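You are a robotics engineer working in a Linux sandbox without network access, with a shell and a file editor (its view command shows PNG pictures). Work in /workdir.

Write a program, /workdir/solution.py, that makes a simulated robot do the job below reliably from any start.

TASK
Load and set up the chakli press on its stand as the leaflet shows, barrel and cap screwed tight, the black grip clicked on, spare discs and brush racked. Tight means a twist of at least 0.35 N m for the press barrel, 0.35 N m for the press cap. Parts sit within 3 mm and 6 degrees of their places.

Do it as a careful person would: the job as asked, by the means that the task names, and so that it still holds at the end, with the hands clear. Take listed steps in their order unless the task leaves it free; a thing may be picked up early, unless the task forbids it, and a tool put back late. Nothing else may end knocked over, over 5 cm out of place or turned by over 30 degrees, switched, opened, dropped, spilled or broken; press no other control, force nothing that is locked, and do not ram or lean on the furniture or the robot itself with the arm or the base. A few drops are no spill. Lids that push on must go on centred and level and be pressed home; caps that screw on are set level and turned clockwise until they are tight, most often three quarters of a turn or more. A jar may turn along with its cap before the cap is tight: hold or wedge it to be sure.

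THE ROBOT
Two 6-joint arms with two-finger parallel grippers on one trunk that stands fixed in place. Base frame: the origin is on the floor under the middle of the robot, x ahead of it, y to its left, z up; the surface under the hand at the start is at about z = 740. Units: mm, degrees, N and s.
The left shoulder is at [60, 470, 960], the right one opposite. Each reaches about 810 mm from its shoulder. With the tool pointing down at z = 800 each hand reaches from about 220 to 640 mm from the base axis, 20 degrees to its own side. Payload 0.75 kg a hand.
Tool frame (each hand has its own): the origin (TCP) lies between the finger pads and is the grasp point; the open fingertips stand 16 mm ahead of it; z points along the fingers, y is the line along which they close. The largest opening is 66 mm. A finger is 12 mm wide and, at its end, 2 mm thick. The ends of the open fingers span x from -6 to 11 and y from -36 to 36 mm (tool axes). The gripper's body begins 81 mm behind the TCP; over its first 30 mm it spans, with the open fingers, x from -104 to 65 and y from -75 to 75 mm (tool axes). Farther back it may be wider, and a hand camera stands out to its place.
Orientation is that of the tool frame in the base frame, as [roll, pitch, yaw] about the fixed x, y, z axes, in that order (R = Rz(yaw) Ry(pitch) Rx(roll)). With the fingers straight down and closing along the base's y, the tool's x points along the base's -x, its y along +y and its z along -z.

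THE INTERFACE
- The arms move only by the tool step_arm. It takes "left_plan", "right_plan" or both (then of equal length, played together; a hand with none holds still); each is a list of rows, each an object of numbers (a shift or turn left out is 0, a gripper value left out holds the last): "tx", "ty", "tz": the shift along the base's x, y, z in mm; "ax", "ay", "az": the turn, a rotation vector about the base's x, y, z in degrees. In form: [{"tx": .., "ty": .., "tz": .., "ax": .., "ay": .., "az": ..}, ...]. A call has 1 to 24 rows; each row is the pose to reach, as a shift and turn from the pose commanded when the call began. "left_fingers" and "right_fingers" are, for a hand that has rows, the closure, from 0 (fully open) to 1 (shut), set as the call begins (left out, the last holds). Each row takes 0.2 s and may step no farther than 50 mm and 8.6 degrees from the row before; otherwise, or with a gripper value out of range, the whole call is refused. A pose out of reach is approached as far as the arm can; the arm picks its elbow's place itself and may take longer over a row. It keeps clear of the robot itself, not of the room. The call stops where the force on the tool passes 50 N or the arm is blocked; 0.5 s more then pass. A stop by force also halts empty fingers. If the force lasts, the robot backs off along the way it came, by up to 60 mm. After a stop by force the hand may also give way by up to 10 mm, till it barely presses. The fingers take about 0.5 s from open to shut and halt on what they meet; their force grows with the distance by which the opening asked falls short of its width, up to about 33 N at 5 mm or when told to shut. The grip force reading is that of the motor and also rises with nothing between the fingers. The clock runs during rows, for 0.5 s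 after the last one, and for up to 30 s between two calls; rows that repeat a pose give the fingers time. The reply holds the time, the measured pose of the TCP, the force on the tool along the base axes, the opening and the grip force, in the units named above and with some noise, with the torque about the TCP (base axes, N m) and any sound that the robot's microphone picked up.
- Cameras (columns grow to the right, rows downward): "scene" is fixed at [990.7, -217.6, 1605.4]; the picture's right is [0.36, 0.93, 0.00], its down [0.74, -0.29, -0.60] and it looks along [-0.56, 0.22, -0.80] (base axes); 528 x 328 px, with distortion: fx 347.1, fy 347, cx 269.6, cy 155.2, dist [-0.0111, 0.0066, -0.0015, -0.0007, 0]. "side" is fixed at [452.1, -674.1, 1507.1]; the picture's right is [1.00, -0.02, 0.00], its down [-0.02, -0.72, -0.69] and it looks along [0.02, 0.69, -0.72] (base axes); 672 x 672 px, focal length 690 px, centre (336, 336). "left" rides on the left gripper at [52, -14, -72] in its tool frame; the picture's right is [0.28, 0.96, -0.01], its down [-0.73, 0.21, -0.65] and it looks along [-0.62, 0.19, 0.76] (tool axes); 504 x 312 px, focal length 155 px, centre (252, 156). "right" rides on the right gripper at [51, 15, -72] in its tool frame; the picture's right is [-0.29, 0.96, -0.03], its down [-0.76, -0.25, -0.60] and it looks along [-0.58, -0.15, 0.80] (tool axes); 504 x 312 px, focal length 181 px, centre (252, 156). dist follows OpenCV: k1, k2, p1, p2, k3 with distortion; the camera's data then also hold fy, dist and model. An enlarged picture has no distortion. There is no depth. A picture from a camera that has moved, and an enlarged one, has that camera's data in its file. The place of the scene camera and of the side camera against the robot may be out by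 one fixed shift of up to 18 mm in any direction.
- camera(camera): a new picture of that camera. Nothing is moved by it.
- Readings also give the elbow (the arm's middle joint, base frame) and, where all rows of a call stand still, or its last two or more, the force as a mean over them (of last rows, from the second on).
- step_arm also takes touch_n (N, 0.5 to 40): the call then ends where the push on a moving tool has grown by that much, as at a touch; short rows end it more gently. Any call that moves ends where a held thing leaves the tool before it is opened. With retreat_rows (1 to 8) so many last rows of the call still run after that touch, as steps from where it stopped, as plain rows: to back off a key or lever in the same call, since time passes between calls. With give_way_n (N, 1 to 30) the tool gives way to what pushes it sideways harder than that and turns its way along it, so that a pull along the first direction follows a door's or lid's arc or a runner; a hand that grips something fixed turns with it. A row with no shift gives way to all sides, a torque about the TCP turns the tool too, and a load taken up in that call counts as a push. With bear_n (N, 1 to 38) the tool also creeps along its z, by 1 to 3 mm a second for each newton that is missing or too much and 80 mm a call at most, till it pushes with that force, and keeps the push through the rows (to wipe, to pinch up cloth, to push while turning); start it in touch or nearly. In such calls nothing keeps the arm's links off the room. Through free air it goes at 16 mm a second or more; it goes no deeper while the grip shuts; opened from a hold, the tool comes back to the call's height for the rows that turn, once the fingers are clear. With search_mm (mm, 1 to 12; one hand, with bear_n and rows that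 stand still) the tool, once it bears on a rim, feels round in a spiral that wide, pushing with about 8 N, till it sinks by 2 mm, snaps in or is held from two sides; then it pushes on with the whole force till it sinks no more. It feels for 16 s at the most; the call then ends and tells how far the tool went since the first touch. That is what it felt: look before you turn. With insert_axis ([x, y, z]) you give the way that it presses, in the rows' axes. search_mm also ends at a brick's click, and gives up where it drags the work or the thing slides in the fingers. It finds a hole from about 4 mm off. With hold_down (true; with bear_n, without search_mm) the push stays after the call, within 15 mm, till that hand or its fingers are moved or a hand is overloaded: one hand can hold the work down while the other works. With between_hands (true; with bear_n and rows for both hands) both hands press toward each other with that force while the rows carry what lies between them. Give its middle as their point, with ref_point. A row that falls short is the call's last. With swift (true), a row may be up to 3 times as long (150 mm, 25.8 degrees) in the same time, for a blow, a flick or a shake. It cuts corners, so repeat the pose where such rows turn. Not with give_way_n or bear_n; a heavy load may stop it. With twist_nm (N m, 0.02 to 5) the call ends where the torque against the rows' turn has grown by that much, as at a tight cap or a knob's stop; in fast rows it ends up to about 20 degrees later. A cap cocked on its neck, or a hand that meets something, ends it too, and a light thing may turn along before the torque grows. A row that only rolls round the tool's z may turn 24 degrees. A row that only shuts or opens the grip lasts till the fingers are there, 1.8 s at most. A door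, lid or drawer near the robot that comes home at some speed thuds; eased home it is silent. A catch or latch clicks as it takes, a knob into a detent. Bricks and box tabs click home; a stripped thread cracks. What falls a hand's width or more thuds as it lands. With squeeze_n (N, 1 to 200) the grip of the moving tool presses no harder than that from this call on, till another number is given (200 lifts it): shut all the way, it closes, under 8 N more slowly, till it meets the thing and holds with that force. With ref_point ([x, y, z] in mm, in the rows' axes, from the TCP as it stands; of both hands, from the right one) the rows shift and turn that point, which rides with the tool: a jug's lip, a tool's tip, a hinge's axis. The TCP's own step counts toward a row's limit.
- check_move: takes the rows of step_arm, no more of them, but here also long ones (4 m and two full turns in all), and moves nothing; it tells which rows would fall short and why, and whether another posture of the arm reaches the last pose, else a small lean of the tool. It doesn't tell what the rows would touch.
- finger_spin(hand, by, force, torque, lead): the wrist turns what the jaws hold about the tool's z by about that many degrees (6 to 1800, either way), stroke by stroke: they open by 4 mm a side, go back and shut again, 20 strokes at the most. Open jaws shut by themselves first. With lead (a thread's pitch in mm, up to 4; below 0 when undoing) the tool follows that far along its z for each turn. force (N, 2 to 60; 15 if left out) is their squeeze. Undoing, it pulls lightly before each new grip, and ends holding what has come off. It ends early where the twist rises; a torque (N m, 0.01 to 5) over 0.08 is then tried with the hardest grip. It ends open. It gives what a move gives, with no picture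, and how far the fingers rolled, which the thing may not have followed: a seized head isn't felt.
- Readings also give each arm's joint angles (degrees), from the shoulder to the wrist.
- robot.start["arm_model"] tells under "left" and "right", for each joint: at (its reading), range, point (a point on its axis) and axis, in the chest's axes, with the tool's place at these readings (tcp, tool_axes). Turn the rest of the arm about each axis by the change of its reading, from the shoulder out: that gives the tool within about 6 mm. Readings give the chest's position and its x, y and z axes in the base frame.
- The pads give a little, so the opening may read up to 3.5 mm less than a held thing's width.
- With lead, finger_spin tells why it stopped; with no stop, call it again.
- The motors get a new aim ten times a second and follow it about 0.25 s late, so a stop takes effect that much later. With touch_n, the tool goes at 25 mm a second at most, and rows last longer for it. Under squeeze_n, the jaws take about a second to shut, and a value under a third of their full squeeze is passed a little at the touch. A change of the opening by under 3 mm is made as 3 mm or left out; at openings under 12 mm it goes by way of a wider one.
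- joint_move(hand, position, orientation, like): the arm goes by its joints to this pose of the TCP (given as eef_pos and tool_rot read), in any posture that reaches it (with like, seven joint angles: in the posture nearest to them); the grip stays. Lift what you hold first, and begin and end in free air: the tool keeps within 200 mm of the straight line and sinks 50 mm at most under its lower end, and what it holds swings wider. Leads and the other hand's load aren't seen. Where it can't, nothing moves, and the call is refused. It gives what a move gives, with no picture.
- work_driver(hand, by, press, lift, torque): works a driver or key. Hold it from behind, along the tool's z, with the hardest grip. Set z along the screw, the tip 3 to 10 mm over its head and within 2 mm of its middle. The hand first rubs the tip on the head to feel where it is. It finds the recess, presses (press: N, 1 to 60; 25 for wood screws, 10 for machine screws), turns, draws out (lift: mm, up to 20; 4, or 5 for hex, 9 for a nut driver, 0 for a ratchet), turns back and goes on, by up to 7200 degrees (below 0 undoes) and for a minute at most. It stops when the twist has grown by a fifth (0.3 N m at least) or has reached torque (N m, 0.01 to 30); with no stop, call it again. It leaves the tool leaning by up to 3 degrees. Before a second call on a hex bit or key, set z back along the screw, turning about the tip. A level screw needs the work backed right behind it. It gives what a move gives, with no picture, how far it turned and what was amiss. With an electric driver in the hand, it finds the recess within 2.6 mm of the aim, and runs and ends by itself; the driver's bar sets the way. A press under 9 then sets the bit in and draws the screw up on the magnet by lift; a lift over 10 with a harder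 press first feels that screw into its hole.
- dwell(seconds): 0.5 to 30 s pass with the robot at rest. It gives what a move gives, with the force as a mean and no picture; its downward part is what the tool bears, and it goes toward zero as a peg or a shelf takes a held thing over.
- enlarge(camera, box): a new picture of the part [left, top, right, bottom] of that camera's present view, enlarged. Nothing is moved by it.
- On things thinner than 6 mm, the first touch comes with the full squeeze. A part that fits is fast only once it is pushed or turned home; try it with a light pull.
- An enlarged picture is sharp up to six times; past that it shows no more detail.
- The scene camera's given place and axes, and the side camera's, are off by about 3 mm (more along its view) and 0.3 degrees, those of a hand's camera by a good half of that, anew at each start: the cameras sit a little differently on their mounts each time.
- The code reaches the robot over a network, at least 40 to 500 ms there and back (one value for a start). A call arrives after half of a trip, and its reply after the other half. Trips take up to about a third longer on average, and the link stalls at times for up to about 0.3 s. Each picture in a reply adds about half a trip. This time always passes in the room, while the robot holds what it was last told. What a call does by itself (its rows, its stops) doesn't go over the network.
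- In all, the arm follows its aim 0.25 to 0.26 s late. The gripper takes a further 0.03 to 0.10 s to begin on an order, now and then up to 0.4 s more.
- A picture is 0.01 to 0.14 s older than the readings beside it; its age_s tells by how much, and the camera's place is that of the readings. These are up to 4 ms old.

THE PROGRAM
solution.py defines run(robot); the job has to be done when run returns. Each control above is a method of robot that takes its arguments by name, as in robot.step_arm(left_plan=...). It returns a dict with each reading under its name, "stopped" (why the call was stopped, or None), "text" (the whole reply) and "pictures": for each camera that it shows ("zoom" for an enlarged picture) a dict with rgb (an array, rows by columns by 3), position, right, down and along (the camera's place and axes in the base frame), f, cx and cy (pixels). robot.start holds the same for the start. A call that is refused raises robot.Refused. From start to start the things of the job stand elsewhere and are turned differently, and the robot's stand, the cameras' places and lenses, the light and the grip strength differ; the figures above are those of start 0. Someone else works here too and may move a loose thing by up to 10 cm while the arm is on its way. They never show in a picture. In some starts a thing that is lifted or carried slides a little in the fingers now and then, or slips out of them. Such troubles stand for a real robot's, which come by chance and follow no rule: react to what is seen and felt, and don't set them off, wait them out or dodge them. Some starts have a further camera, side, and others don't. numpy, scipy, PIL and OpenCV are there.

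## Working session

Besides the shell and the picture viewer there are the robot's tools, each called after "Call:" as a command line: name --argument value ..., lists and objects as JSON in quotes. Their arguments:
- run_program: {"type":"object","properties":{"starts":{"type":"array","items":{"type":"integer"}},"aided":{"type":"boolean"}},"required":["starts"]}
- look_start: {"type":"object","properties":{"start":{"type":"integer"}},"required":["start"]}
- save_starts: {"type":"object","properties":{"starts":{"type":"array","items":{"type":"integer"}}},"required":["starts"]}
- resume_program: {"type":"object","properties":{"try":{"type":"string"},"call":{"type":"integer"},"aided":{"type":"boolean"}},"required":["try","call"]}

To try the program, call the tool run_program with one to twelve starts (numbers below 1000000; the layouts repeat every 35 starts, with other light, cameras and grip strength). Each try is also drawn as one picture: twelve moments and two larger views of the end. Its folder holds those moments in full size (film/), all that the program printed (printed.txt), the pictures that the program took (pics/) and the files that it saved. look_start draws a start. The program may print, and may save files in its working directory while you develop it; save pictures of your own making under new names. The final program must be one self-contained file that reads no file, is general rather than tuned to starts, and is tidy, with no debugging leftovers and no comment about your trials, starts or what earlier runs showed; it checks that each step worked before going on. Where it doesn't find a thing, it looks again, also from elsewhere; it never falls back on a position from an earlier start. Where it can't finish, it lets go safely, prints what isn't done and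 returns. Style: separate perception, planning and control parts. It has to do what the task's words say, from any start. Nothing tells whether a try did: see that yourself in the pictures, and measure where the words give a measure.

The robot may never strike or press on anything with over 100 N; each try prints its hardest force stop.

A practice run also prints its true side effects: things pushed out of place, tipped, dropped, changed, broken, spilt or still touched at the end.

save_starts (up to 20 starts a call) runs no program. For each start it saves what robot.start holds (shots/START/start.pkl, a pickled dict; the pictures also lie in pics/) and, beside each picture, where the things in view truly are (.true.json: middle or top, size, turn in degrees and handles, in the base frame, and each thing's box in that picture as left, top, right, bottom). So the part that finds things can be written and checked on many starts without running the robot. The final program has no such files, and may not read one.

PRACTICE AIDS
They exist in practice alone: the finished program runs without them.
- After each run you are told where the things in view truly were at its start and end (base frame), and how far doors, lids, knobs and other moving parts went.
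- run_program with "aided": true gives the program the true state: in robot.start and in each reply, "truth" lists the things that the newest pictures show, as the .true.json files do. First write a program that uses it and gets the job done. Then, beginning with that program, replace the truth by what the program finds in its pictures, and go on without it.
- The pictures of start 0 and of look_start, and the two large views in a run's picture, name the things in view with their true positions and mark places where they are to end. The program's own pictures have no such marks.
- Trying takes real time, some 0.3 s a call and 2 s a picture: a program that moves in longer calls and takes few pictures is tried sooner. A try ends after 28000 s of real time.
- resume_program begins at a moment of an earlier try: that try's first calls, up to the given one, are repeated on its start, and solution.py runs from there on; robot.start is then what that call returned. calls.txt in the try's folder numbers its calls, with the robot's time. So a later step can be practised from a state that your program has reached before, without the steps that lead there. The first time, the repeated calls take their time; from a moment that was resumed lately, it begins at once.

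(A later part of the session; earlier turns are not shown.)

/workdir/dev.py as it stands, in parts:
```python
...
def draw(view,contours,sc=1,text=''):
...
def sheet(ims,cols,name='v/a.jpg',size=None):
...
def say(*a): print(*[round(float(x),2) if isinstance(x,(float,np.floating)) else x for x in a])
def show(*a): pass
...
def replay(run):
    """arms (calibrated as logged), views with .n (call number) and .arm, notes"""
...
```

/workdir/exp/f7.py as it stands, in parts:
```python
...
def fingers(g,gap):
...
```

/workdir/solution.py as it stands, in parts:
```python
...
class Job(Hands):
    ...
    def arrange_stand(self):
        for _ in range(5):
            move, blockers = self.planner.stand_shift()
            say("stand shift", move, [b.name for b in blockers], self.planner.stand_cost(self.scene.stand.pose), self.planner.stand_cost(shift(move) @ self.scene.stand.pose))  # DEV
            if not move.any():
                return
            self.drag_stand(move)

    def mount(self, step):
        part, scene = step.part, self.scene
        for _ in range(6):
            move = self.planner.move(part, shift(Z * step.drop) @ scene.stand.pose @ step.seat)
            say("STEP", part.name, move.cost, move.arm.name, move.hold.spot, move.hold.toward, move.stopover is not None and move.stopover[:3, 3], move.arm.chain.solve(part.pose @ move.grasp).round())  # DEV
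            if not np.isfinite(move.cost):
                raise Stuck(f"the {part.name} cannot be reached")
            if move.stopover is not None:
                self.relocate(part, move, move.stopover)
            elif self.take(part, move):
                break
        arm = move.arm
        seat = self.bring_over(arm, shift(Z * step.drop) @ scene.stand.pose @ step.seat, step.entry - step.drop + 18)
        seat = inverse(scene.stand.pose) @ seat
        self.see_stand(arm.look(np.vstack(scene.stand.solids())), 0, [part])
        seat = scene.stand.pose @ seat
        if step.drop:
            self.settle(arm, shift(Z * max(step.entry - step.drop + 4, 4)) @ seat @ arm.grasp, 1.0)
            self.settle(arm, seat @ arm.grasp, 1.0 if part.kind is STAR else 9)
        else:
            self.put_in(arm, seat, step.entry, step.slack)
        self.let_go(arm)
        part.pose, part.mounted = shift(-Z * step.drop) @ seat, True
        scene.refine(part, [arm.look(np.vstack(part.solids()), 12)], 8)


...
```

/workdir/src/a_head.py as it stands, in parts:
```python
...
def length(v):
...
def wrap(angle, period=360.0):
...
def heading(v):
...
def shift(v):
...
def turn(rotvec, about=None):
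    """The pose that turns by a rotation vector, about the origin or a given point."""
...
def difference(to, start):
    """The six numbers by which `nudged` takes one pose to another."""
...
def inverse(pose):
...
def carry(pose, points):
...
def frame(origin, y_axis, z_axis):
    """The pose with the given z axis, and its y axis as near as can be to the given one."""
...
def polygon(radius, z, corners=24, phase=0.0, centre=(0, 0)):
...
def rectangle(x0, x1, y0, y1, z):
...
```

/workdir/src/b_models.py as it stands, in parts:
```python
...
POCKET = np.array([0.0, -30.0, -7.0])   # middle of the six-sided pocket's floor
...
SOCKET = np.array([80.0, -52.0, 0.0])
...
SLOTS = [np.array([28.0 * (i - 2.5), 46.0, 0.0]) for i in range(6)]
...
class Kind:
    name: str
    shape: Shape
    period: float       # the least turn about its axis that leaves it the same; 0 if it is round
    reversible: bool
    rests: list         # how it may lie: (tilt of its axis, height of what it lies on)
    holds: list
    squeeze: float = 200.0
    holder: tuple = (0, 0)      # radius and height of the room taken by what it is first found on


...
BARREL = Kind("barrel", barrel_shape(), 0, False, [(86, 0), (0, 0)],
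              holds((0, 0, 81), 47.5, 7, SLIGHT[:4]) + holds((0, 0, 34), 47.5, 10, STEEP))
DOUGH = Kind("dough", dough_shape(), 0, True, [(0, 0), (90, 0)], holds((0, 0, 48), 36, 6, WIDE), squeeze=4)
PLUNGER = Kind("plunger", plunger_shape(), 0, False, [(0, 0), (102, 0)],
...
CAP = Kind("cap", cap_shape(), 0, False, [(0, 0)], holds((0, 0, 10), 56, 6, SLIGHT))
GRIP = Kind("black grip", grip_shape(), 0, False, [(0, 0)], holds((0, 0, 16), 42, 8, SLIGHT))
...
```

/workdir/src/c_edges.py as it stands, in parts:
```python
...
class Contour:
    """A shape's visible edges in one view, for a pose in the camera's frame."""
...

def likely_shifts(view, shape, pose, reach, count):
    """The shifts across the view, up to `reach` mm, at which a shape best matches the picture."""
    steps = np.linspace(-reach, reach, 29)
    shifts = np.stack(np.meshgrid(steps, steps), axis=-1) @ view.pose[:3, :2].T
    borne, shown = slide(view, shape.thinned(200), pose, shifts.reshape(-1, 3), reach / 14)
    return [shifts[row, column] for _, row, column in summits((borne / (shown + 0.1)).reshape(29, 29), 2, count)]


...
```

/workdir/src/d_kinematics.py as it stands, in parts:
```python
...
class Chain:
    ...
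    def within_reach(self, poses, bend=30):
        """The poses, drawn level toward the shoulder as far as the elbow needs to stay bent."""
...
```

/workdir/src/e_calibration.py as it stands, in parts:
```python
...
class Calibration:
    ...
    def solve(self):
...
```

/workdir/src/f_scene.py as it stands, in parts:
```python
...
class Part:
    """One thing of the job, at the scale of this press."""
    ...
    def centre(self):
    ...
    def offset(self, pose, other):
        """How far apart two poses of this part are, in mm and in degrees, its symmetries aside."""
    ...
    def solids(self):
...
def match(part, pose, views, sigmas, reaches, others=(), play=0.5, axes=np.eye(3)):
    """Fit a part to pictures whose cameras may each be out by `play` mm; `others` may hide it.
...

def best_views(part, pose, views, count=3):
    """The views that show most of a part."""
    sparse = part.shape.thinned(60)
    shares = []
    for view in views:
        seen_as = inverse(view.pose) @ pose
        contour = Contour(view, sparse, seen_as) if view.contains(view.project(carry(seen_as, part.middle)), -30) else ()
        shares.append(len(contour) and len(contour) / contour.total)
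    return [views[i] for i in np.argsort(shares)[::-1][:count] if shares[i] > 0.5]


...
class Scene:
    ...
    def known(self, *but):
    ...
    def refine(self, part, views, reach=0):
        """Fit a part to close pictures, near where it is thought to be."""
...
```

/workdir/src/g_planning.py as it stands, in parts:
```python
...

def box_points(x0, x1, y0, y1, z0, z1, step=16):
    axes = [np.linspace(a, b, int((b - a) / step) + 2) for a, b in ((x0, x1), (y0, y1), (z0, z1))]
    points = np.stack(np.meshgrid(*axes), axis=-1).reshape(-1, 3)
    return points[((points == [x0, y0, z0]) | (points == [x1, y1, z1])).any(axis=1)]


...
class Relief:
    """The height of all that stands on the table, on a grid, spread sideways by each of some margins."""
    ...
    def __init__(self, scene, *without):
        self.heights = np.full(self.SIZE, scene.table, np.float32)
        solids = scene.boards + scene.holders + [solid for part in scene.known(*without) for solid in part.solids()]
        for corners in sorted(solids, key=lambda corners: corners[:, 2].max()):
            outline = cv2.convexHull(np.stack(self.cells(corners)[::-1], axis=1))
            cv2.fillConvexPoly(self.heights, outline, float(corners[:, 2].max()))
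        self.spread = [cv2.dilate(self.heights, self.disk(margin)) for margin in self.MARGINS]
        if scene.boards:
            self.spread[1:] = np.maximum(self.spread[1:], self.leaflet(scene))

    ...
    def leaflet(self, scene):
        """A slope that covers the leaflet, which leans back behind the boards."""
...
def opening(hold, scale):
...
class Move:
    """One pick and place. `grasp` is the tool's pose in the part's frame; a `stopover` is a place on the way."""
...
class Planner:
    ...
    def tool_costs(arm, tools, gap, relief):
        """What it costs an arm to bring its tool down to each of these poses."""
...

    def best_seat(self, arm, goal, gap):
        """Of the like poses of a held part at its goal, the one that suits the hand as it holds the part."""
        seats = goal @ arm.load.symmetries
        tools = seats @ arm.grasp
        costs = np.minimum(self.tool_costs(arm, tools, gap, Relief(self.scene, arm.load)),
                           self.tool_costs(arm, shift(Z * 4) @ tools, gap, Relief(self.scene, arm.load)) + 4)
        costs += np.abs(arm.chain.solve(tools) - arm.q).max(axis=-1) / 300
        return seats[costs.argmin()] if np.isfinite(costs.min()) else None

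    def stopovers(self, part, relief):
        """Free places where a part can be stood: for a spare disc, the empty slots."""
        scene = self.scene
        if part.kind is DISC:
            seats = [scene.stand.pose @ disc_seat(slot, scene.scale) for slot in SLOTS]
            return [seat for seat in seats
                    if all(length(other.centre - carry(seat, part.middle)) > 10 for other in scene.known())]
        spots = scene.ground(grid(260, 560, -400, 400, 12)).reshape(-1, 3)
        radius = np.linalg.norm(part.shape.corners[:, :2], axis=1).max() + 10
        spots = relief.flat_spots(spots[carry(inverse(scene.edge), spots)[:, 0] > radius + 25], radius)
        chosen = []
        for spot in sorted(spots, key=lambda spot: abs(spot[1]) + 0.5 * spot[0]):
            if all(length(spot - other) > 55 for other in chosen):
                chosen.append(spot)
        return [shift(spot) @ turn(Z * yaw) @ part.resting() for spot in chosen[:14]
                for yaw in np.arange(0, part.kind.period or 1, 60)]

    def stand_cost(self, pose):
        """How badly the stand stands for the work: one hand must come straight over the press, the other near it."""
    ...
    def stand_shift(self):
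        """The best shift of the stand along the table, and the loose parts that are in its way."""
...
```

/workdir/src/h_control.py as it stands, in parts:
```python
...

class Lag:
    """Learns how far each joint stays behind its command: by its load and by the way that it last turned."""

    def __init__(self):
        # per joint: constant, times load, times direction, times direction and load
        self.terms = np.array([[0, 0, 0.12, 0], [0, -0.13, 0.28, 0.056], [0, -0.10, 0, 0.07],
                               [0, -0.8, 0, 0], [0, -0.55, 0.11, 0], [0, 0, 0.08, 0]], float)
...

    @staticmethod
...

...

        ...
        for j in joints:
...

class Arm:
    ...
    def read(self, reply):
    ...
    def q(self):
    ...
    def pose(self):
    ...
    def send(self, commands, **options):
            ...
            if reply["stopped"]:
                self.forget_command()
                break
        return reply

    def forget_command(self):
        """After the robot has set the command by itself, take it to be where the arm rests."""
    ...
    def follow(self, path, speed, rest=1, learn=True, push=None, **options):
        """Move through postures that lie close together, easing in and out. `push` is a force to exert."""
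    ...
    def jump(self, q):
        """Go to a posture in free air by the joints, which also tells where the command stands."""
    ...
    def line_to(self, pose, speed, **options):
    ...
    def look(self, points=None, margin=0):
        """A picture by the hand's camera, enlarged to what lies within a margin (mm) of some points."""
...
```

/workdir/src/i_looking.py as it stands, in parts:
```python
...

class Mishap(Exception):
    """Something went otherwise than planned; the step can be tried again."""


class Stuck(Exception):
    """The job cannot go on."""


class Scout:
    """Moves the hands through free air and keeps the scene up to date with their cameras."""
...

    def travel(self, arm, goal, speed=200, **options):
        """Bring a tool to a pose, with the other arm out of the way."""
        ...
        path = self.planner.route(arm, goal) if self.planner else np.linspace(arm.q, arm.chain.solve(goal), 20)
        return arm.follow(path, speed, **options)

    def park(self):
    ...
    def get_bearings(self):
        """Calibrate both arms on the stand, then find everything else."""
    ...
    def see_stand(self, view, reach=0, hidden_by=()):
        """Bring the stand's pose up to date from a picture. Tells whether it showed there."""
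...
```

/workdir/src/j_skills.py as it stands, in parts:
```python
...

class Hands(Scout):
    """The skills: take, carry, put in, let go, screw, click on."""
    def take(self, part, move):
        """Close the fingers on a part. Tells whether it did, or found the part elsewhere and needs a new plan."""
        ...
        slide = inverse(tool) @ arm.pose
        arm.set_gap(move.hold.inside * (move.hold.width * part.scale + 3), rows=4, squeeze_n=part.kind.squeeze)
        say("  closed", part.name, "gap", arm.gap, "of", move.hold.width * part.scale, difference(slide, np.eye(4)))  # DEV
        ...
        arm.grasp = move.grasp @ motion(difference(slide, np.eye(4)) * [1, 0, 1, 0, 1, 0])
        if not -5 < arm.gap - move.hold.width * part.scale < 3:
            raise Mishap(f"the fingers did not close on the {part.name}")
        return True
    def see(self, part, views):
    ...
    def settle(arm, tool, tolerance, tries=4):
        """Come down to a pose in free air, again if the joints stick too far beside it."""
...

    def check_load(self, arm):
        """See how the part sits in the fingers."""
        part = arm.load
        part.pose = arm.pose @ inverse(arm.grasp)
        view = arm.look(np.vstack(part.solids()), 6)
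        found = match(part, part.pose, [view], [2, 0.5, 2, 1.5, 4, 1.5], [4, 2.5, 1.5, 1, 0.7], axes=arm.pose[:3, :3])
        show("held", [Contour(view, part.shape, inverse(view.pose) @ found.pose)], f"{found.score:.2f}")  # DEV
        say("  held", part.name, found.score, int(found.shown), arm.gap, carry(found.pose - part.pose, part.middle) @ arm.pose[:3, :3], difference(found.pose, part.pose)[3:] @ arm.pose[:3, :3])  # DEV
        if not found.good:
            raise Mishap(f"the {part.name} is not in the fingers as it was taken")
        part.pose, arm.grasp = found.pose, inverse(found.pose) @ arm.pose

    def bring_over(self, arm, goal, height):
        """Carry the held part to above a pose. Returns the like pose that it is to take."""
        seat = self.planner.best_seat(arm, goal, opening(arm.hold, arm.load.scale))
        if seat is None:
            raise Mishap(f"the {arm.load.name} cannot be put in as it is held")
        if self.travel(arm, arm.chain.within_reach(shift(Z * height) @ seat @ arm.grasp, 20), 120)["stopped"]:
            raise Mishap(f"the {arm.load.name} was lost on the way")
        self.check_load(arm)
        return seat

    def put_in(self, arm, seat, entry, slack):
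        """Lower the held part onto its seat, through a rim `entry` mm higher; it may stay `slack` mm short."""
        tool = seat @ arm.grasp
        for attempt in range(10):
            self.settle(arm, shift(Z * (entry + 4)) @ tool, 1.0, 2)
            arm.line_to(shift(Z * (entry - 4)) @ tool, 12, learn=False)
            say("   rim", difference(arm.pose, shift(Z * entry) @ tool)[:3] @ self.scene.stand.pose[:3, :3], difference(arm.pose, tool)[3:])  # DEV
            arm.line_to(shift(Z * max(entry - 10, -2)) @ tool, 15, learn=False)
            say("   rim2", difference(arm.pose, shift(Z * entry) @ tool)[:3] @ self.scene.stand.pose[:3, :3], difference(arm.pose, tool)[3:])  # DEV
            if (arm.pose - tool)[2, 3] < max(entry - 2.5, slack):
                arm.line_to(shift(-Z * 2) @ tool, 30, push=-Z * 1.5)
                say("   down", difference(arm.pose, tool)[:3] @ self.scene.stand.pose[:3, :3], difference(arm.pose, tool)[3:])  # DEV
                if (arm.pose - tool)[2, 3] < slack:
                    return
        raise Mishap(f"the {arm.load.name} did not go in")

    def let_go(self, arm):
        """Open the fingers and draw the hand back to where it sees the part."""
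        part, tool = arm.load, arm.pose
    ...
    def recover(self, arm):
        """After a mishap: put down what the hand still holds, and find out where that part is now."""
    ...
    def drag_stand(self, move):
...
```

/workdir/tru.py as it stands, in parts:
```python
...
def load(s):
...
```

```bash
cd /workdir && python tr.py 012_start12 195 243 barrel "press ring" "press stand" | grep -v step_; python tr.py 012_start12 318 462 barrel "press ring" | grep -v step_ | uniq -f1
```

```text
197 barrel[332, -39, 838] t1 y137 z[795, 880] press ring[335, -41, 769] t0 y-80 z[761, 778] press stand[345, -14, 764] t0 y-20 z[742, 787]
198 barrel[332, -39, 838] t1 y137 z[795, 880] press ring[335, -41, 769] t0 y-80 z[761, 778] press stand[345, -14, 764] t0 y-20 z[742, 787]
209 barrel[335, -41, 815] t0 y137 z[773, 858] press ring[335, -41, 769] t0 y-81 z[761, 778] press stand[345, -13, 764] t0 y-20 z[742, 787]
211 joint 0 [343.3, 574.8, 999.5] F [1.7, -0.2, 2.7] gap 65.6 0.0 
214 barrel[335, -41, 815] t0 y137 z[773, 858] press ring[335, -41, 769] t0 y-81 z[761, 778] press stand[345, -13, 764] t0 y-20 z[742, 787]
216 barrel[335, -41, 815] t0 y137 z[773, 858] press ring[335, -41, 769] t0 y-81 z[761, 778] press stand[345, -13, 764] t0 y-20 z[742, 787]
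236 barrel[336, -40, 815] t0 y113 z[773, 858] press ring[336, -40, 769] t0 y-80 z[761, 778] press stand[345, -13, 764] t0 y-20 z[742, 787]
241 barrel[336, -40, 815] t0 y113 z[773, 857] press ring[336, -40, 769] t0 y-80 z[761, 778] press stand[345, -13, 764] t0 y-20 z[742, 787]
242 barrel[336, -40, 815] t0 y113 z[773, 857] press ring[336, -40, 769] t0 y-80 z[761, 778] press stand[345, -13, 764] t0 y-20 z[742, 787]
318 barrel[331, -44, 818] t7 y111 z[772, 864] press ring[335, -41, 773] t7 y-80 z[759, 786]
332 barrel[331, -44, 818] t7 y106 z[772, 864] press ring[335, -41, 773] t7 y-80 z[759, 786]
399 joint 0 [291.1, -28.3, 1010.5] F [3.3, -8.7, 2.0] gap 36.5 0.0 
401 barrel[335, -41, 815] t0 y136 z[773, 858] press ring[335, -41, 769] t0 y-80 z[761, 778]
407 joint 0 [342.9, 574.2, 998.8] F [5.4, 1.8, 1.2] gap 36.5 0.1 
409 barrel[335, -41, 815] t0 y136 z[773, 858] press ring[335, -41, 769] t0 y-80 z[761, 778]
411 joint 0 [340.6, -571.8, 1001.8] F [-5.5, 1.5, -2.0] gap 65.8 0.2 
414 barrel[335, -41, 815] t0 y136 z[773, 858] press ring[335, -41, 769] t0 y-80 z[761, 778]
422 barrel[333, -43, 817] t4 y136 z[773, 861] press ring[335, -41, 771] t4 y-80 z[760, 782]
439 barrel[335, -41, 815] t0 y148 z[773, 858] press ring[335, -41, 769] t0 y-79 z[761, 778]
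462 barrel[335, -41, 815] t0 y152 z[773, 858] press ring[335, -41, 769] t0 y-80 z[761, 778]
```

```bash
cd /workdir && python - <<'E'
p='src/j_skills.py'; s=open(p).read()
a=s.index("    def check_load"); b=s.index("    def let_go")
s=s[:a]+'''    def check_load(self, arm):
        """See how the part sits in the fingers. Returns by how many mm it has slid."""
        part, tool = arm.load, arm.pose
        if not holding(arm):
            raise Mishap(f"the {part.name} has slipped out")
        before = part.pose = tool @ inverse(arm.grasp)
        squash = min(1, (arm.gap + 1) / (arm.hold.width * part.scale)) if part.kind.soft else 1
        found = match_held(part, arm.look(np.vstack(part.solids()), 10), tool, squash)
        say("  held", part.name, found.score, int(found.shown), arm.gap, carry(found.pose - part.pose, part.middle) @ arm.pose[:3, :3], difference(found.pose, part.pose)[3:] @ arm.pose[:3, :3])  # DEV
        if not found.good:
            raise Mishap(f"the {part.name} is not in the fingers as it was taken")
        part.pose, arm.grasp = found.pose, inverse(found.pose) @ tool
        return np.linalg.norm(carry(part.pose - before, part.shape.corners), axis=1).max()

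    def bring(self, arm, goal):
        """Carry the held part to a pose. Returns the turn, of those that leave it the same, that it has there."""
        for _ in range(3):
            alike = self.planner.best_alike(arm, goal)
            if alike is None:
                raise Mishap(f"the {arm.load.name} cannot be set down as it is held")
            self.travel(arm, arm.chain.within_reach(shift(Z * HOVER) @ goal @ alike @ arm.grasp, 20), 120)
            if self.check_load(arm) < 5:
                break
        return alike

    def pass_rim(self, arm, tool, depth=6):
        """Lower the held part past a rim that it meets with the tool at this pose. Tells whether it went in."""
        for attempt, aside in enumerate(PECKS):
            aim = shift(aside) @ tool
            self.settle(arm, shift(Z * 4) @ aim, 1.2, 2)
            for deep in (depth / 2, depth):
                arm.line_to(shift(-Z * deep) @ aim, 12, learn=False)
                say("   rim", attempt, difference(arm.pose, tool)[:3] @ self.scene.stand.pose[:3, :3], difference(arm.pose, tool)[3:])  # DEV
                if (arm.pose - tool)[2, 3] < -depth / 2:
                    return True
        return False

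    def set_down(self, arm, tool, slack):
        """Lower the held part till it rests. Tells whether that is within `slack` mm of this pose of the tool."""
        arm.line_to(shift(-Z * 1.5) @ tool, 30, push=-Z * 0.7)
        say("   down", difference(arm.pose, tool)[:3] @ self.scene.stand.pose[:3, :3], difference(arm.pose, tool)[3:])  # DEV
        return (arm.pose - tool)[2, 3] < slack

'''+s[b:]
s=s.replace('''        if not -5 < arm.gap - move.hold.width * part.scale < 3:
''','''        if not holding(arm):
''')
s=s.replace('''class Hands(Scout):''','''HOVER = 16.0    # how high over its first rim a part is held to be looked at
PECKS = np.r_[np.zeros((2, 3)), polygon(0.8, 0, 4)[[0, 2, 1, 3]]]


def holding(arm):
    """Whether the fingers stand as far apart as the part that they took is wide."""
    width = arm.hold.width * arm.load.scale
    return max(0.55, width - (12 if arm.load.kind.soft else 4.5)) < arm.gap < width + 3


class Hands(Scout):''')
open(p,'w').write(s)

p='src/f_scene.py'; s=open(p).read()
s=s.replace('''def best_views(''','''def match_held(part, view, tool, squash):
    """Fit a part that is held, perhaps squashed, and may have slid or swung between the pads."""
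    flatten = tool @ np.diag([1, squash, 1, 1]) @ inverse(tool)

    def fit_from(pose):
        return match(part, pose, [view], [2, 0.5, 2, 1.5, 4, 1.5], [4, 2.5, 1.5, 1, 0.7], axes=tool[:3, :3])

    found = fit_from(flatten @ part.pose)
    if found.score < 0.62:
        swung = [turn(tool[:3, 1] * angle, carry(tool, Z * 8)) @ flatten @ part.pose for angle in range(-36, 37, 12)]
        slid = [shift(s) @ pose for pose in swung for s in likely_shifts(view, part.shape, pose, 10, 1, tool[:3, ::2])]
        found = max([found] + [fit_from(pose) for pose in slid], key=lambda other: other.evidence + (other is found))
    show("held", [Contour(view, part.shape, inverse(view.pose) @ found.pose)], f"{found.score:.2f}")  # DEV
    found.pose = inverse(flatten) @ found.pose
    found.pose = frame(found.pose[:3, 3], found.pose[:3, 1], found.pose[:3, 2])
    return found


def best_views(''')
open(p,'w').write(s)

p='src/c_edges.py'; s=open(p).read()
s=s.replace('''def likely_shifts(view, shape, pose, reach, count):
    """The shifts across the view, up to `reach` mm, at which a shape best matches the picture."""''','''def likely_shifts(view, shape, pose, reach, count, plane=None):
    """The shifts across the view (or in a plane), up to `reach` mm, at which a shape best matches the picture."""''')
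s=s.replace("axis=-1) @ view.pose[:3, :2].T","axis=-1) @ (view.pose[:3, :2] if plane is None else plane).T")
open(p,'w').write(s)

p='src/b_models.py'; s=open(p).read()
s=s.replace("    squeeze: float = 200.0\n","    soft: bool = False\n").replace("squeeze=4","soft=True")
open(p,'w').write(s)
p='src/j_skills.py'; s=open(p).read()
s=s.replace("squeeze_n=part.kind.squeeze","squeeze_n=4 if part.kind.soft else 200")
open(p,'w').write(s)

p='src/h_control.py'; s=open(p).read()
s=s.replace('''                self.forget_command()
                break''','''                self.forget_command()
                if "twist_nm" not in options:
                    raise Mishap(f"the {self.name} arm was stopped: {reply['stopped']}")
                break''')
s=s.replace('''class Lag:''','''class Mishap(Exception):
    """Something went otherwise than planned; the step can be tried again."""


class Stuck(Exception):
    """The job cannot go on."""


class Lag:''')
open(p,'w').write(s)
p='src/i_looking.py'; s=open(p).read()
s=s[:s.index("class Mishap")]+s[s.index("class Scout"):]
s=s.replace('''        return arm.follow(path, speed, **options)
''','''        arm.follow(path, speed)
        if not arm.command_known or length((arm.pose - goal)[:3, 3]) > 9:
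            say("resync", arm.command_known, difference(arm.pose, goal))  # DEV
            arm.jump(path[-1])
''').replace("speed=200, **options)","speed=200)")
open(p,'w').write(s)

p='src/g_planning.py'; s=open(p).read()
a=s.index("    def best_seat"); b=s.index("    def stopovers")
s=s[:a]+'''    def best_alike(self, arm, goal):
        """Of the turns that leave a held part the same, the one that suits the hand best at a goal."""
        tools = goal @ arm.load.symmetries @ arm.grasp
        gap, relief = opening(arm.hold, arm.load.scale), Relief(self.scene, arm.load)
        costs = np.min([self.tool_costs(arm, shift(Z * up) @ tools, gap, relief) + up for up in (0, 4)], axis=0)
        costs += np.abs(arm.chain.solve(tools) - arm.q).max(axis=-1) / 300
        return arm.load.symmetries[costs.argmin()] if np.isfinite(costs.min()) else None

'''+s[b:]
s=s.replace('''        solids = scene.boards + scene.holders + [solid for part in scene.known(*without) for solid in part.solids()]
''','''        solids = [TRUNK, *scene.boards, *scene.holders]
        solids += [solid for part in scene.known(*without) for solid in part.solids()]
''').replace('''def box_points''','''TRUNK = rectangle(0, 195, -700, 700, 880)   # the top of the robot's trunk, with the room that the arms leave round it


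def box_points''')
open(p,'w').write(s)
p='src/j_skills.py'; s=open(p).read()
s=s.replace('''    def bring(self, arm, goal):
        """Carry the held part to a pose.''','''    def bring(self, arm, goal, height):
        """Carry the held part over a pose.''').replace("shift(Z * HOVER) @ goal","shift(Z * (height + HOVER)) @ goal")
open(p,'w').write(s)
E
cat > src/z_job.py <<'E'


# ============================================================================ the job

@dataclass
class Step:
    """One picture of the leaflet. A place is given as a part that is already there and a point in its frame."""
    part: Part
    rims: list          # the places where the part meets a rim on its way down
    seat: tuple
    drop: float = 0.0   # how far above its seat it is let go, where the fingers cannot follow it down
    slack: float = 2.0  # how far short of its seat it may rest before it is screwed or pressed home
    attitude: np.ndarray = field(default_factory=lambda: np.eye(4))


def leaflet_steps(scene):
    stand, middle = scene.stand, POCKET * [1, 1, 0]
    ring, star, barrel, dough, plunger, wing, cap, grip, brush = scene.parts[len(SLOTS):]
    scene.parts[:len(SLOTS)] = sorted(scene.parts[:len(SLOTS)], key=lambda disc: disc.centre[0])
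    on_edge = turn(Y * 90) @ shift(-scene.parts[0].middle)
    return [*(Step(disc, [(stand, slot + Z * 22.5)], (stand, slot + Z * 9), attitude=on_edge)
              for disc, slot in zip(scene.parts, SLOTS)),
            Step(ring, [(stand, middle)], (stand, POCKET)),
            Step(star, [], (ring, Z * 5.6), drop=14.5),
            Step(barrel, [(ring, Z * 17.8)], (ring, Z * 8), slack=6.5),
            Step(dough, [(barrel, Z * 85)], (barrel, Z * 0), drop=47, slack=5),
            Step(plunger, [(barrel, Z * 88)], (barrel, Z * 58.2), drop=1.5, slack=5),
            Step(wing, [(barrel, Z * 87.3)], (barrel, Z * 69.3)),
            Step(cap, [(plunger, Z * 71), (barrel, Z * 88)], (barrel, Z * 75), slack=8),
            Step(grip, [(plunger, Z * 88)], (plunger, Z * 74), slack=12),
            Step(brush, [(stand, SOCKET + Z * 18)], (stand, SOCKET), slack=4)]


class Job(Hands):
    def place_of(self, step, place, above=0.0):
        base, point = place
        scene = self.scene
        spot = carry(base.pose, point * scene.scale) + Z * above * scene.scale
        return shift(spot) @ turn(Z * heading(scene.stand.pose[:, 0])) @ step.attitude

    def put_aside(self, arm, place):
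        alike = self.bring(arm, place, 0)
        self.set_down(arm, place @ alike @ arm.grasp, 4)
        self.let_go(arm)

    def arrange_stand(self):
        for _ in range(5):
            move, blockers = self.planner.stand_shift()
            say("stand shift", move, [b.name for b in blockers], self.planner.stand_cost(self.scene.stand.pose), self.planner.stand_cost(shift(move) @ self.scene.stand.pose))  # DEV
            if not move.any():
                return
            self.drag_stand(move)

    def fetch(self, step):
        part = step.part
        for _ in range(6):
            move = self.planner.move(part, self.place_of(step, step.seat, step.drop))
            say("STEP", part.name, move.cost, move.arm.name, move.hold.spot, move.hold.toward, move.stopover is not None and move.stopover[:3, 3], move.arm.chain.solve(part.pose @ move.grasp).round())  # DEV
            if not np.isfinite(move.cost):
                raise Stuck(f"the {part.name} cannot be reached")
            if self.take(part, move):
                if move.stopover is None:
                    return move.arm
                self.put_aside(move.arm, move.stopover)
        raise Mishap(f"the {part.name} could not be taken")

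    def see_base(self, arm, step):
        """From above its place, with the part in hand: see exactly where that is."""
        scene = self.scene
        self.see_stand(arm.look(np.vstack(scene.stand.solids())), 0, [step.part])
        for base in dict([*step.rims, step.seat]):
            if base is not scene.stand:
                found = scene.refine(base, [arm.look(np.vstack(base.solids()), 6)])
                if found.good and found.shown > 100:
                    base.pose = found.pose

    def put_in(self, arm, step):
        seat = self.place_of(step, step.seat, step.drop)
        top = self.place_of(step, step.rims[0]) if step.rims else seat
        alike = self.bring(arm, seat, (top - seat)[2, 3])
        self.see_base(arm, step)
        in_hand = alike @ arm.grasp
        if not all(self.pass_rim(arm, self.place_of(step, rim) @ in_hand) for rim in step.rims):
            return False
        tool = self.place_of(step, step.seat, step.drop) @ in_hand
        if not step.drop:
            return self.set_down(arm, tool, step.slack)
        self.settle(arm, tool, 9 if step.rims else 1.0, 8)
        return (arm.pose - tool)[2, 3] < step.slack

    def mount(self, step):
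        part, scene = step.part, self.scene
        arm = self.fetch(step)
        if not any(self.put_in(arm, step) for _ in range(3)):
            raise Stuck(f"the {part.name} did not go in")
        if part.kind is GRIP:
            press_test(self, arm)
        self.let_go(arm)
        part.pose, part.mounted = shift(-Z * step.drop * scene.scale) @ part.pose, True
        self.see_stand(arm.look(np.vstack(scene.stand.solids())), 0, [step.part])
        self.see(part, [arm.look(np.vstack(part.solids()), 12)])
        say("MOUNTED", part.name, carry(inverse(scene.stand.pose), part.pose[:3, 3]) / scene.scale, part.offset(part.pose, self.place_of(step, step.seat)))  # DEV


def run(robot):
    job = Job(robot)
    job.get_bearings()
    steps = leaflet_steps(job.scene)
    job.arrange_stand()
    for step in steps:
        job.mount(step)
    job.park()
E
cat > exp/e7.py <<'E'
def press_test(job,arm):
    T=arm.pose
    for f in (3,6,10,14,18,22,26,30):
        g=T.copy(); g[2,3]=arm.pose[2,3]
        r=arm.line_to(g,20,push=-Z*f); say('press',f,difference(arm.pose,T),arm.force,arm.gap)
        if 'click' in r['text']: break
    job.check_load(arm)
def screw_test(job,part):
    hold=[h for h in part.kind.holds if h.toward[2]<-.999][0]
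    arm=min(job.arms,key=lambda a:length(part.centre-a.chain.shoulder))
    for stroke in range(5):
        G=part.symmetries@hold.tool(part.scale)@shift(X*2); q=arm.chain.solve(part.pose@G); i=np.abs(q[:,5]-150).argmin()
        if not job.take(part,Move(0,arm,hold,G[i])): continue
        T=arm.pose; tight=0; a=0; axis=part.centre; o=[]
        arm.line_to(T,40,push=-Z*3)
        while a<300:
            a+=2 if tight else 10
            goal=turn(-Z*a,axis)@T; goal[2,3]=arm.pose[2,3]
            r=arm.line_to(goal,60,push=-Z*3,rest=0)
            o.append(f"{wrap(heading(T[:,0])-heading(arm.pose[:,0])-a)+a:.0f}:{arm.torque[2]:.2f}/{(arm.pose-T)[2,3]:.1f}")
            if abs(arm.torque[2])>.2: tight+=1
            if abs(arm.torque[2])>.6 or tight>10: break
        say('turn',*o)
        job.check_load(arm)
        job.let_go(arm); job.see_stand(arm.look(np.vstack(job.scene.stand.solids())),20); job.see(part,[arm.look(np.vstack(part.solids()),12)]); say('in stand',(inverse(job.scene.stand.pose)@part.pose)[:3,3]/part.scale)
        if tight>3 or abs(float(o[-1].split(':')[1].split('/')[0]))>.6: return
def run(robot):
    job=Job(robot); job.get_bearings(); steps=leaflet_steps(job.scene)
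    job.arrange_stand()
    for step in steps[6:]:
        for _ in range(3):
            try: job.mount(step); break
            except Mishap as m: say('MISHAP',m); job.recover(job.active)
        if step.part.kind in (BARREL,CAP): screw_test(job,step.part)
    job.park()
E
python build.py exp/e7.py; cat > /tmp/c.py <<'E'
import sys; sys.path.insert(0,'/workdir')
from dev import *
ims=[]
for run in ('012_start12','012_start33'):
    A,V,N=replay(run); i,stand,scale,_=N['cal'][0]; g=N['grip'][0][0]; vs=[v for v in V if g<v.n<=121]; P=N['scene'][0][3][-2]; p=Part(GRIP,scale); P[2,3]=stand[2,3]-26*scale+12
    m=match(p,P,vs,[3,3,0,0,0,0],[4,2,1]); ims+=[draw(v,[Contour(v,p.shape,inverse(v.pose)@m.pose)]) for v in vs][:3]
sheet(ims,3)
E
python /tmp/c.py
```

```text
2114 lines
```

View /workdir/v/a.jpg

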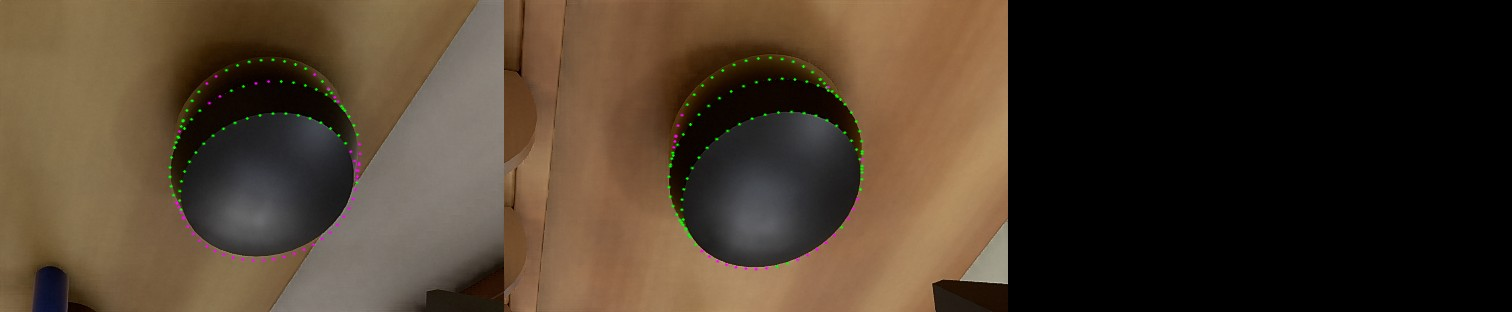

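```bash
cd /workdir && ls && wc -l src/*.py
```

```text
build.py
dev.py
devhead.py
devtail.py
exp
lg
mont.py
ovs
pics
runs
shots
solution.py
src
start0
tr.py
tru.py
v
  247 src/a_head.py
  164 src/b_models.py
  268 src/c_edges.py
  101 src/d_kinematics.py
  118 src/e_calibration.py
  267 src/f_scene.py
  235 src/g_planning.py
  200 src/h_control.py
  153 src/i_looking.py
  169 src/j_skills.py
  112 src/z_job.py
 2034 total
```

```bash
cd /workdir && cat exp/e7.py && cat src/z_job.py
```

```text
def press_test(job,arm):
    T=arm.pose
    for f in (3,6,10,14,18,22,26,30):
        g=T.copy(); g[2,3]=arm.pose[2,3]
        r=arm.line_to(g,20,push=-Z*f); say('press',f,difference(arm.pose,T),arm.force,arm.gap)
        if 'click' in r['text']: break
    job.check_load(arm)
def screw_test(job,part):
    hold=[h for h in part.kind.holds if h.toward[2]<-.999][0]
    arm=min(job.arms,key=lambda a:length(part.centre-a.chain.shoulder))
    for stroke in range(5):
        G=part.symmetries@hold.tool(part.scale)@shift(X*2); q=arm.chain.solve(part.pose@G); i=np.abs(q[:,5]-150).argmin()
        if not job.take(part,Move(0,arm,hold,G[i])): continue
        T=arm.pose; tight=0; a=0; axis=part.centre; o=[]
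        arm.line_to(T,40,push=-Z*3)
        while a<300:
            a+=2 if tight else 10
            goal=turn(-Z*a,axis)@T; goal[2,3]=arm.pose[2,3]
            r=arm.line_to(goal,60,push=-Z*3,rest=0)
            o.append(f"{wrap(heading(T[:,0])-heading(arm.pose[:,0])-a)+a:.0f}:{arm.torque[2]:.2f}/{(arm.pose-T)[2,3]:.1f}")
            if abs(arm.torque[2])>.2: tight+=1
            if abs(arm.torque[2])>.6 or tight>10: break
        say('turn',*o)
        job.check_load(arm)
        job.let_go(arm); job.see_stand(arm.look(np.vstack(job.scene.stand.solids())),20); job.see(part,[arm.look(np.vstack(part.solids()),12)]); say('in stand',(inverse(job.scene.stand.pose)@part.pose)[:3,3]/part.scale)
        if tight>3 or abs(float(o[-1].split(':')[1].split('/')[0]))>.6: return
def run(robot):
    job=Job(robot); job.get_bearings(); steps=leaflet_steps(job.scene)
    job.arrange_stand()
    for step in steps[6:]:
        for _ in range(3):
            try: job.mount(step); break
            except Mishap as m: say('MISHAP',m); job.recover(job.active)
        if step.part.kind in (BARREL,CAP): screw_test(job,step.part)
    job.park()


# ============================================================================ the job

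@dataclass
class Step:
    """One picture of the leaflet. A place is given as a part that is already there and a point in its frame."""
    part: Part
    rims: list          # the places where the part meets a rim on its way down
    seat: tuple
    drop: float = 0.0   # how far above its seat it is let go, where the fingers cannot follow it down
    slack: float = 2.0  # how far short of its seat it may rest before it is screwed or pressed home
    attitude: np.ndarray = field(default_factory=lambda: np.eye(4))


def leaflet_steps(scene):
    stand, middle = scene.stand, POCKET * [1, 1, 0]
    ring, star, barrel, dough, plunger, wing, cap, grip, brush = scene.parts[len(SLOTS):]
    scene.parts[:len(SLOTS)] = sorted(scene.parts[:len(SLOTS)], key=lambda disc: disc.centre[0])
    on_edge = turn(Y * 90) @ shift(-scene.parts[0].middle)
    return [*(Step(disc, [(stand, slot + Z * 22.5)], (stand, slot + Z * 9), attitude=on_edge)
              for disc, slot in zip(scene.parts, SLOTS)),
            Step(ring, [(stand, middle)], (stand, POCKET)),
            Step(star, [], (ring, Z * 5.6), drop=14.5),
            Step(barrel, [(ring, Z * 17.8)], (ring, Z * 8), slack=6.5),
            Step(dough, [(barrel, Z * 85)], (barrel, Z * 0), drop=47, slack=5),
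            Step(plunger, [(barrel, Z * 88)], (barrel, Z * 58.2), drop=1.5, slack=5),
            Step(wing, [(barrel, Z * 87.3)], (barrel, Z * 69.3)),
            Step(cap, [(plunger, Z * 71), (barrel, Z * 88)], (barrel, Z * 75), slack=8),
            Step(grip, [(plunger, Z * 88)], (plunger, Z * 74), slack=12),
            Step(brush, [(stand, SOCKET + Z * 18)], (stand, SOCKET), slack=4)]


class Job(Hands):
    def place_of(self, step, place, above=0.0):
        base, point = place
        scene = self.scene
        spot = carry(base.pose, point * scene.scale) + Z * above * scene.scale
        return shift(spot) @ turn(Z * heading(scene.stand.pose[:, 0])) @ step.attitude

    def put_aside(self, arm, place):
        alike = self.bring(arm, place, 0)
        self.set_down(arm, place @ alike @ arm.grasp, 4)
        self.let_go(arm)

    def arrange_stand(self):
        for _ in range(5):
            move, blockers = self.planner.stand_shift()
            say("stand shift", move, [b.name for b in blockers], self.planner.stand_cost(self.scene.stand.pose), self.planner.stand_cost(shift(move) @ self.scene.stand.pose))  # DEV
            if not move.any():
                return
            self.drag_stand(move)

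    def fetch(self, step):
        part = step.part
        for _ in range(6):
            move = self.planner.move(part, self.place_of(step, step.seat, step.drop))
            say("STEP", part.name, move.cost, move.arm.name, move.hold.spot, move.hold.toward, move.stopover is not None and move.stopover[:3, 3], move.arm.chain.solve(part.pose @ move.grasp).round())  # DEV
            if not np.isfinite(move.cost):
                raise Stuck(f"the {part.name} cannot be reached")
            if self.take(part, move):
                if move.stopover is None:
                    return move.arm
                self.put_aside(move.arm, move.stopover)
        raise Mishap(f"the {part.name} could not be taken")

    def see_base(self, arm, step):
        """From above its place, with the part in hand: see exactly where that is."""
        scene = self.scene
        self.see_stand(arm.look(np.vstack(scene.stand.solids())), 0, [step.part])
        for base in dict([*step.rims, step.seat]):
            if base is not scene.stand:
                found = scene.refine(base, [arm.look(np.vstack(base.solids()), 6)])
                if found.good and found.shown > 100:
                    base.pose = found.pose

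    def put_in(self, arm, step):
        seat = self.place_of(step, step.seat, step.drop)
        top = self.place_of(step, step.rims[0]) if step.rims else seat
        alike = self.bring(arm, seat, (top - seat)[2, 3])
        self.see_base(arm, step)
        in_hand = alike @ arm.grasp
        if not all(self.pass_rim(arm, self.place_of(step, rim) @ in_hand) for rim in step.rims):
            return False
        tool = self.place_of(step, step.seat, step.drop) @ in_hand
        if not step.drop:
            return self.set_down(arm, tool, step.slack)
        self.settle(arm, tool, 9 if step.rims else 1.0, 8)
        return (arm.pose - tool)[2, 3] < step.slack

    def mount(self, step):
        part, scene = step.part, self.scene
        arm = self.fetch(step)
        if not any(self.put_in(arm, step) for _ in range(3)):
            raise Stuck(f"the {part.name} did not go in")
        if part.kind is GRIP:
            press_test(self, arm)
        self.let_go(arm)
        part.pose, part.mounted = shift(-Z * step.drop * scene.scale) @ part.pose, True
        self.see_stand(arm.look(np.vstack(scene.stand.solids())), 0, [step.part])
        self.see(part, [arm.look(np.vstack(part.solids()), 12)])
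        say("MOUNTED", part.name, carry(inverse(scene.stand.pose), part.pose[:3, 3]) / scene.scale, part.offset(part.pose, self.place_of(step, step.seat)))  # DEV


def run(robot):
    job = Job(robot)
    job.get_bearings()
    steps = leaflet_steps(job.scene)
    job.arrange_stand()
    for step in steps:
        job.mount(step)
    job.park()
```

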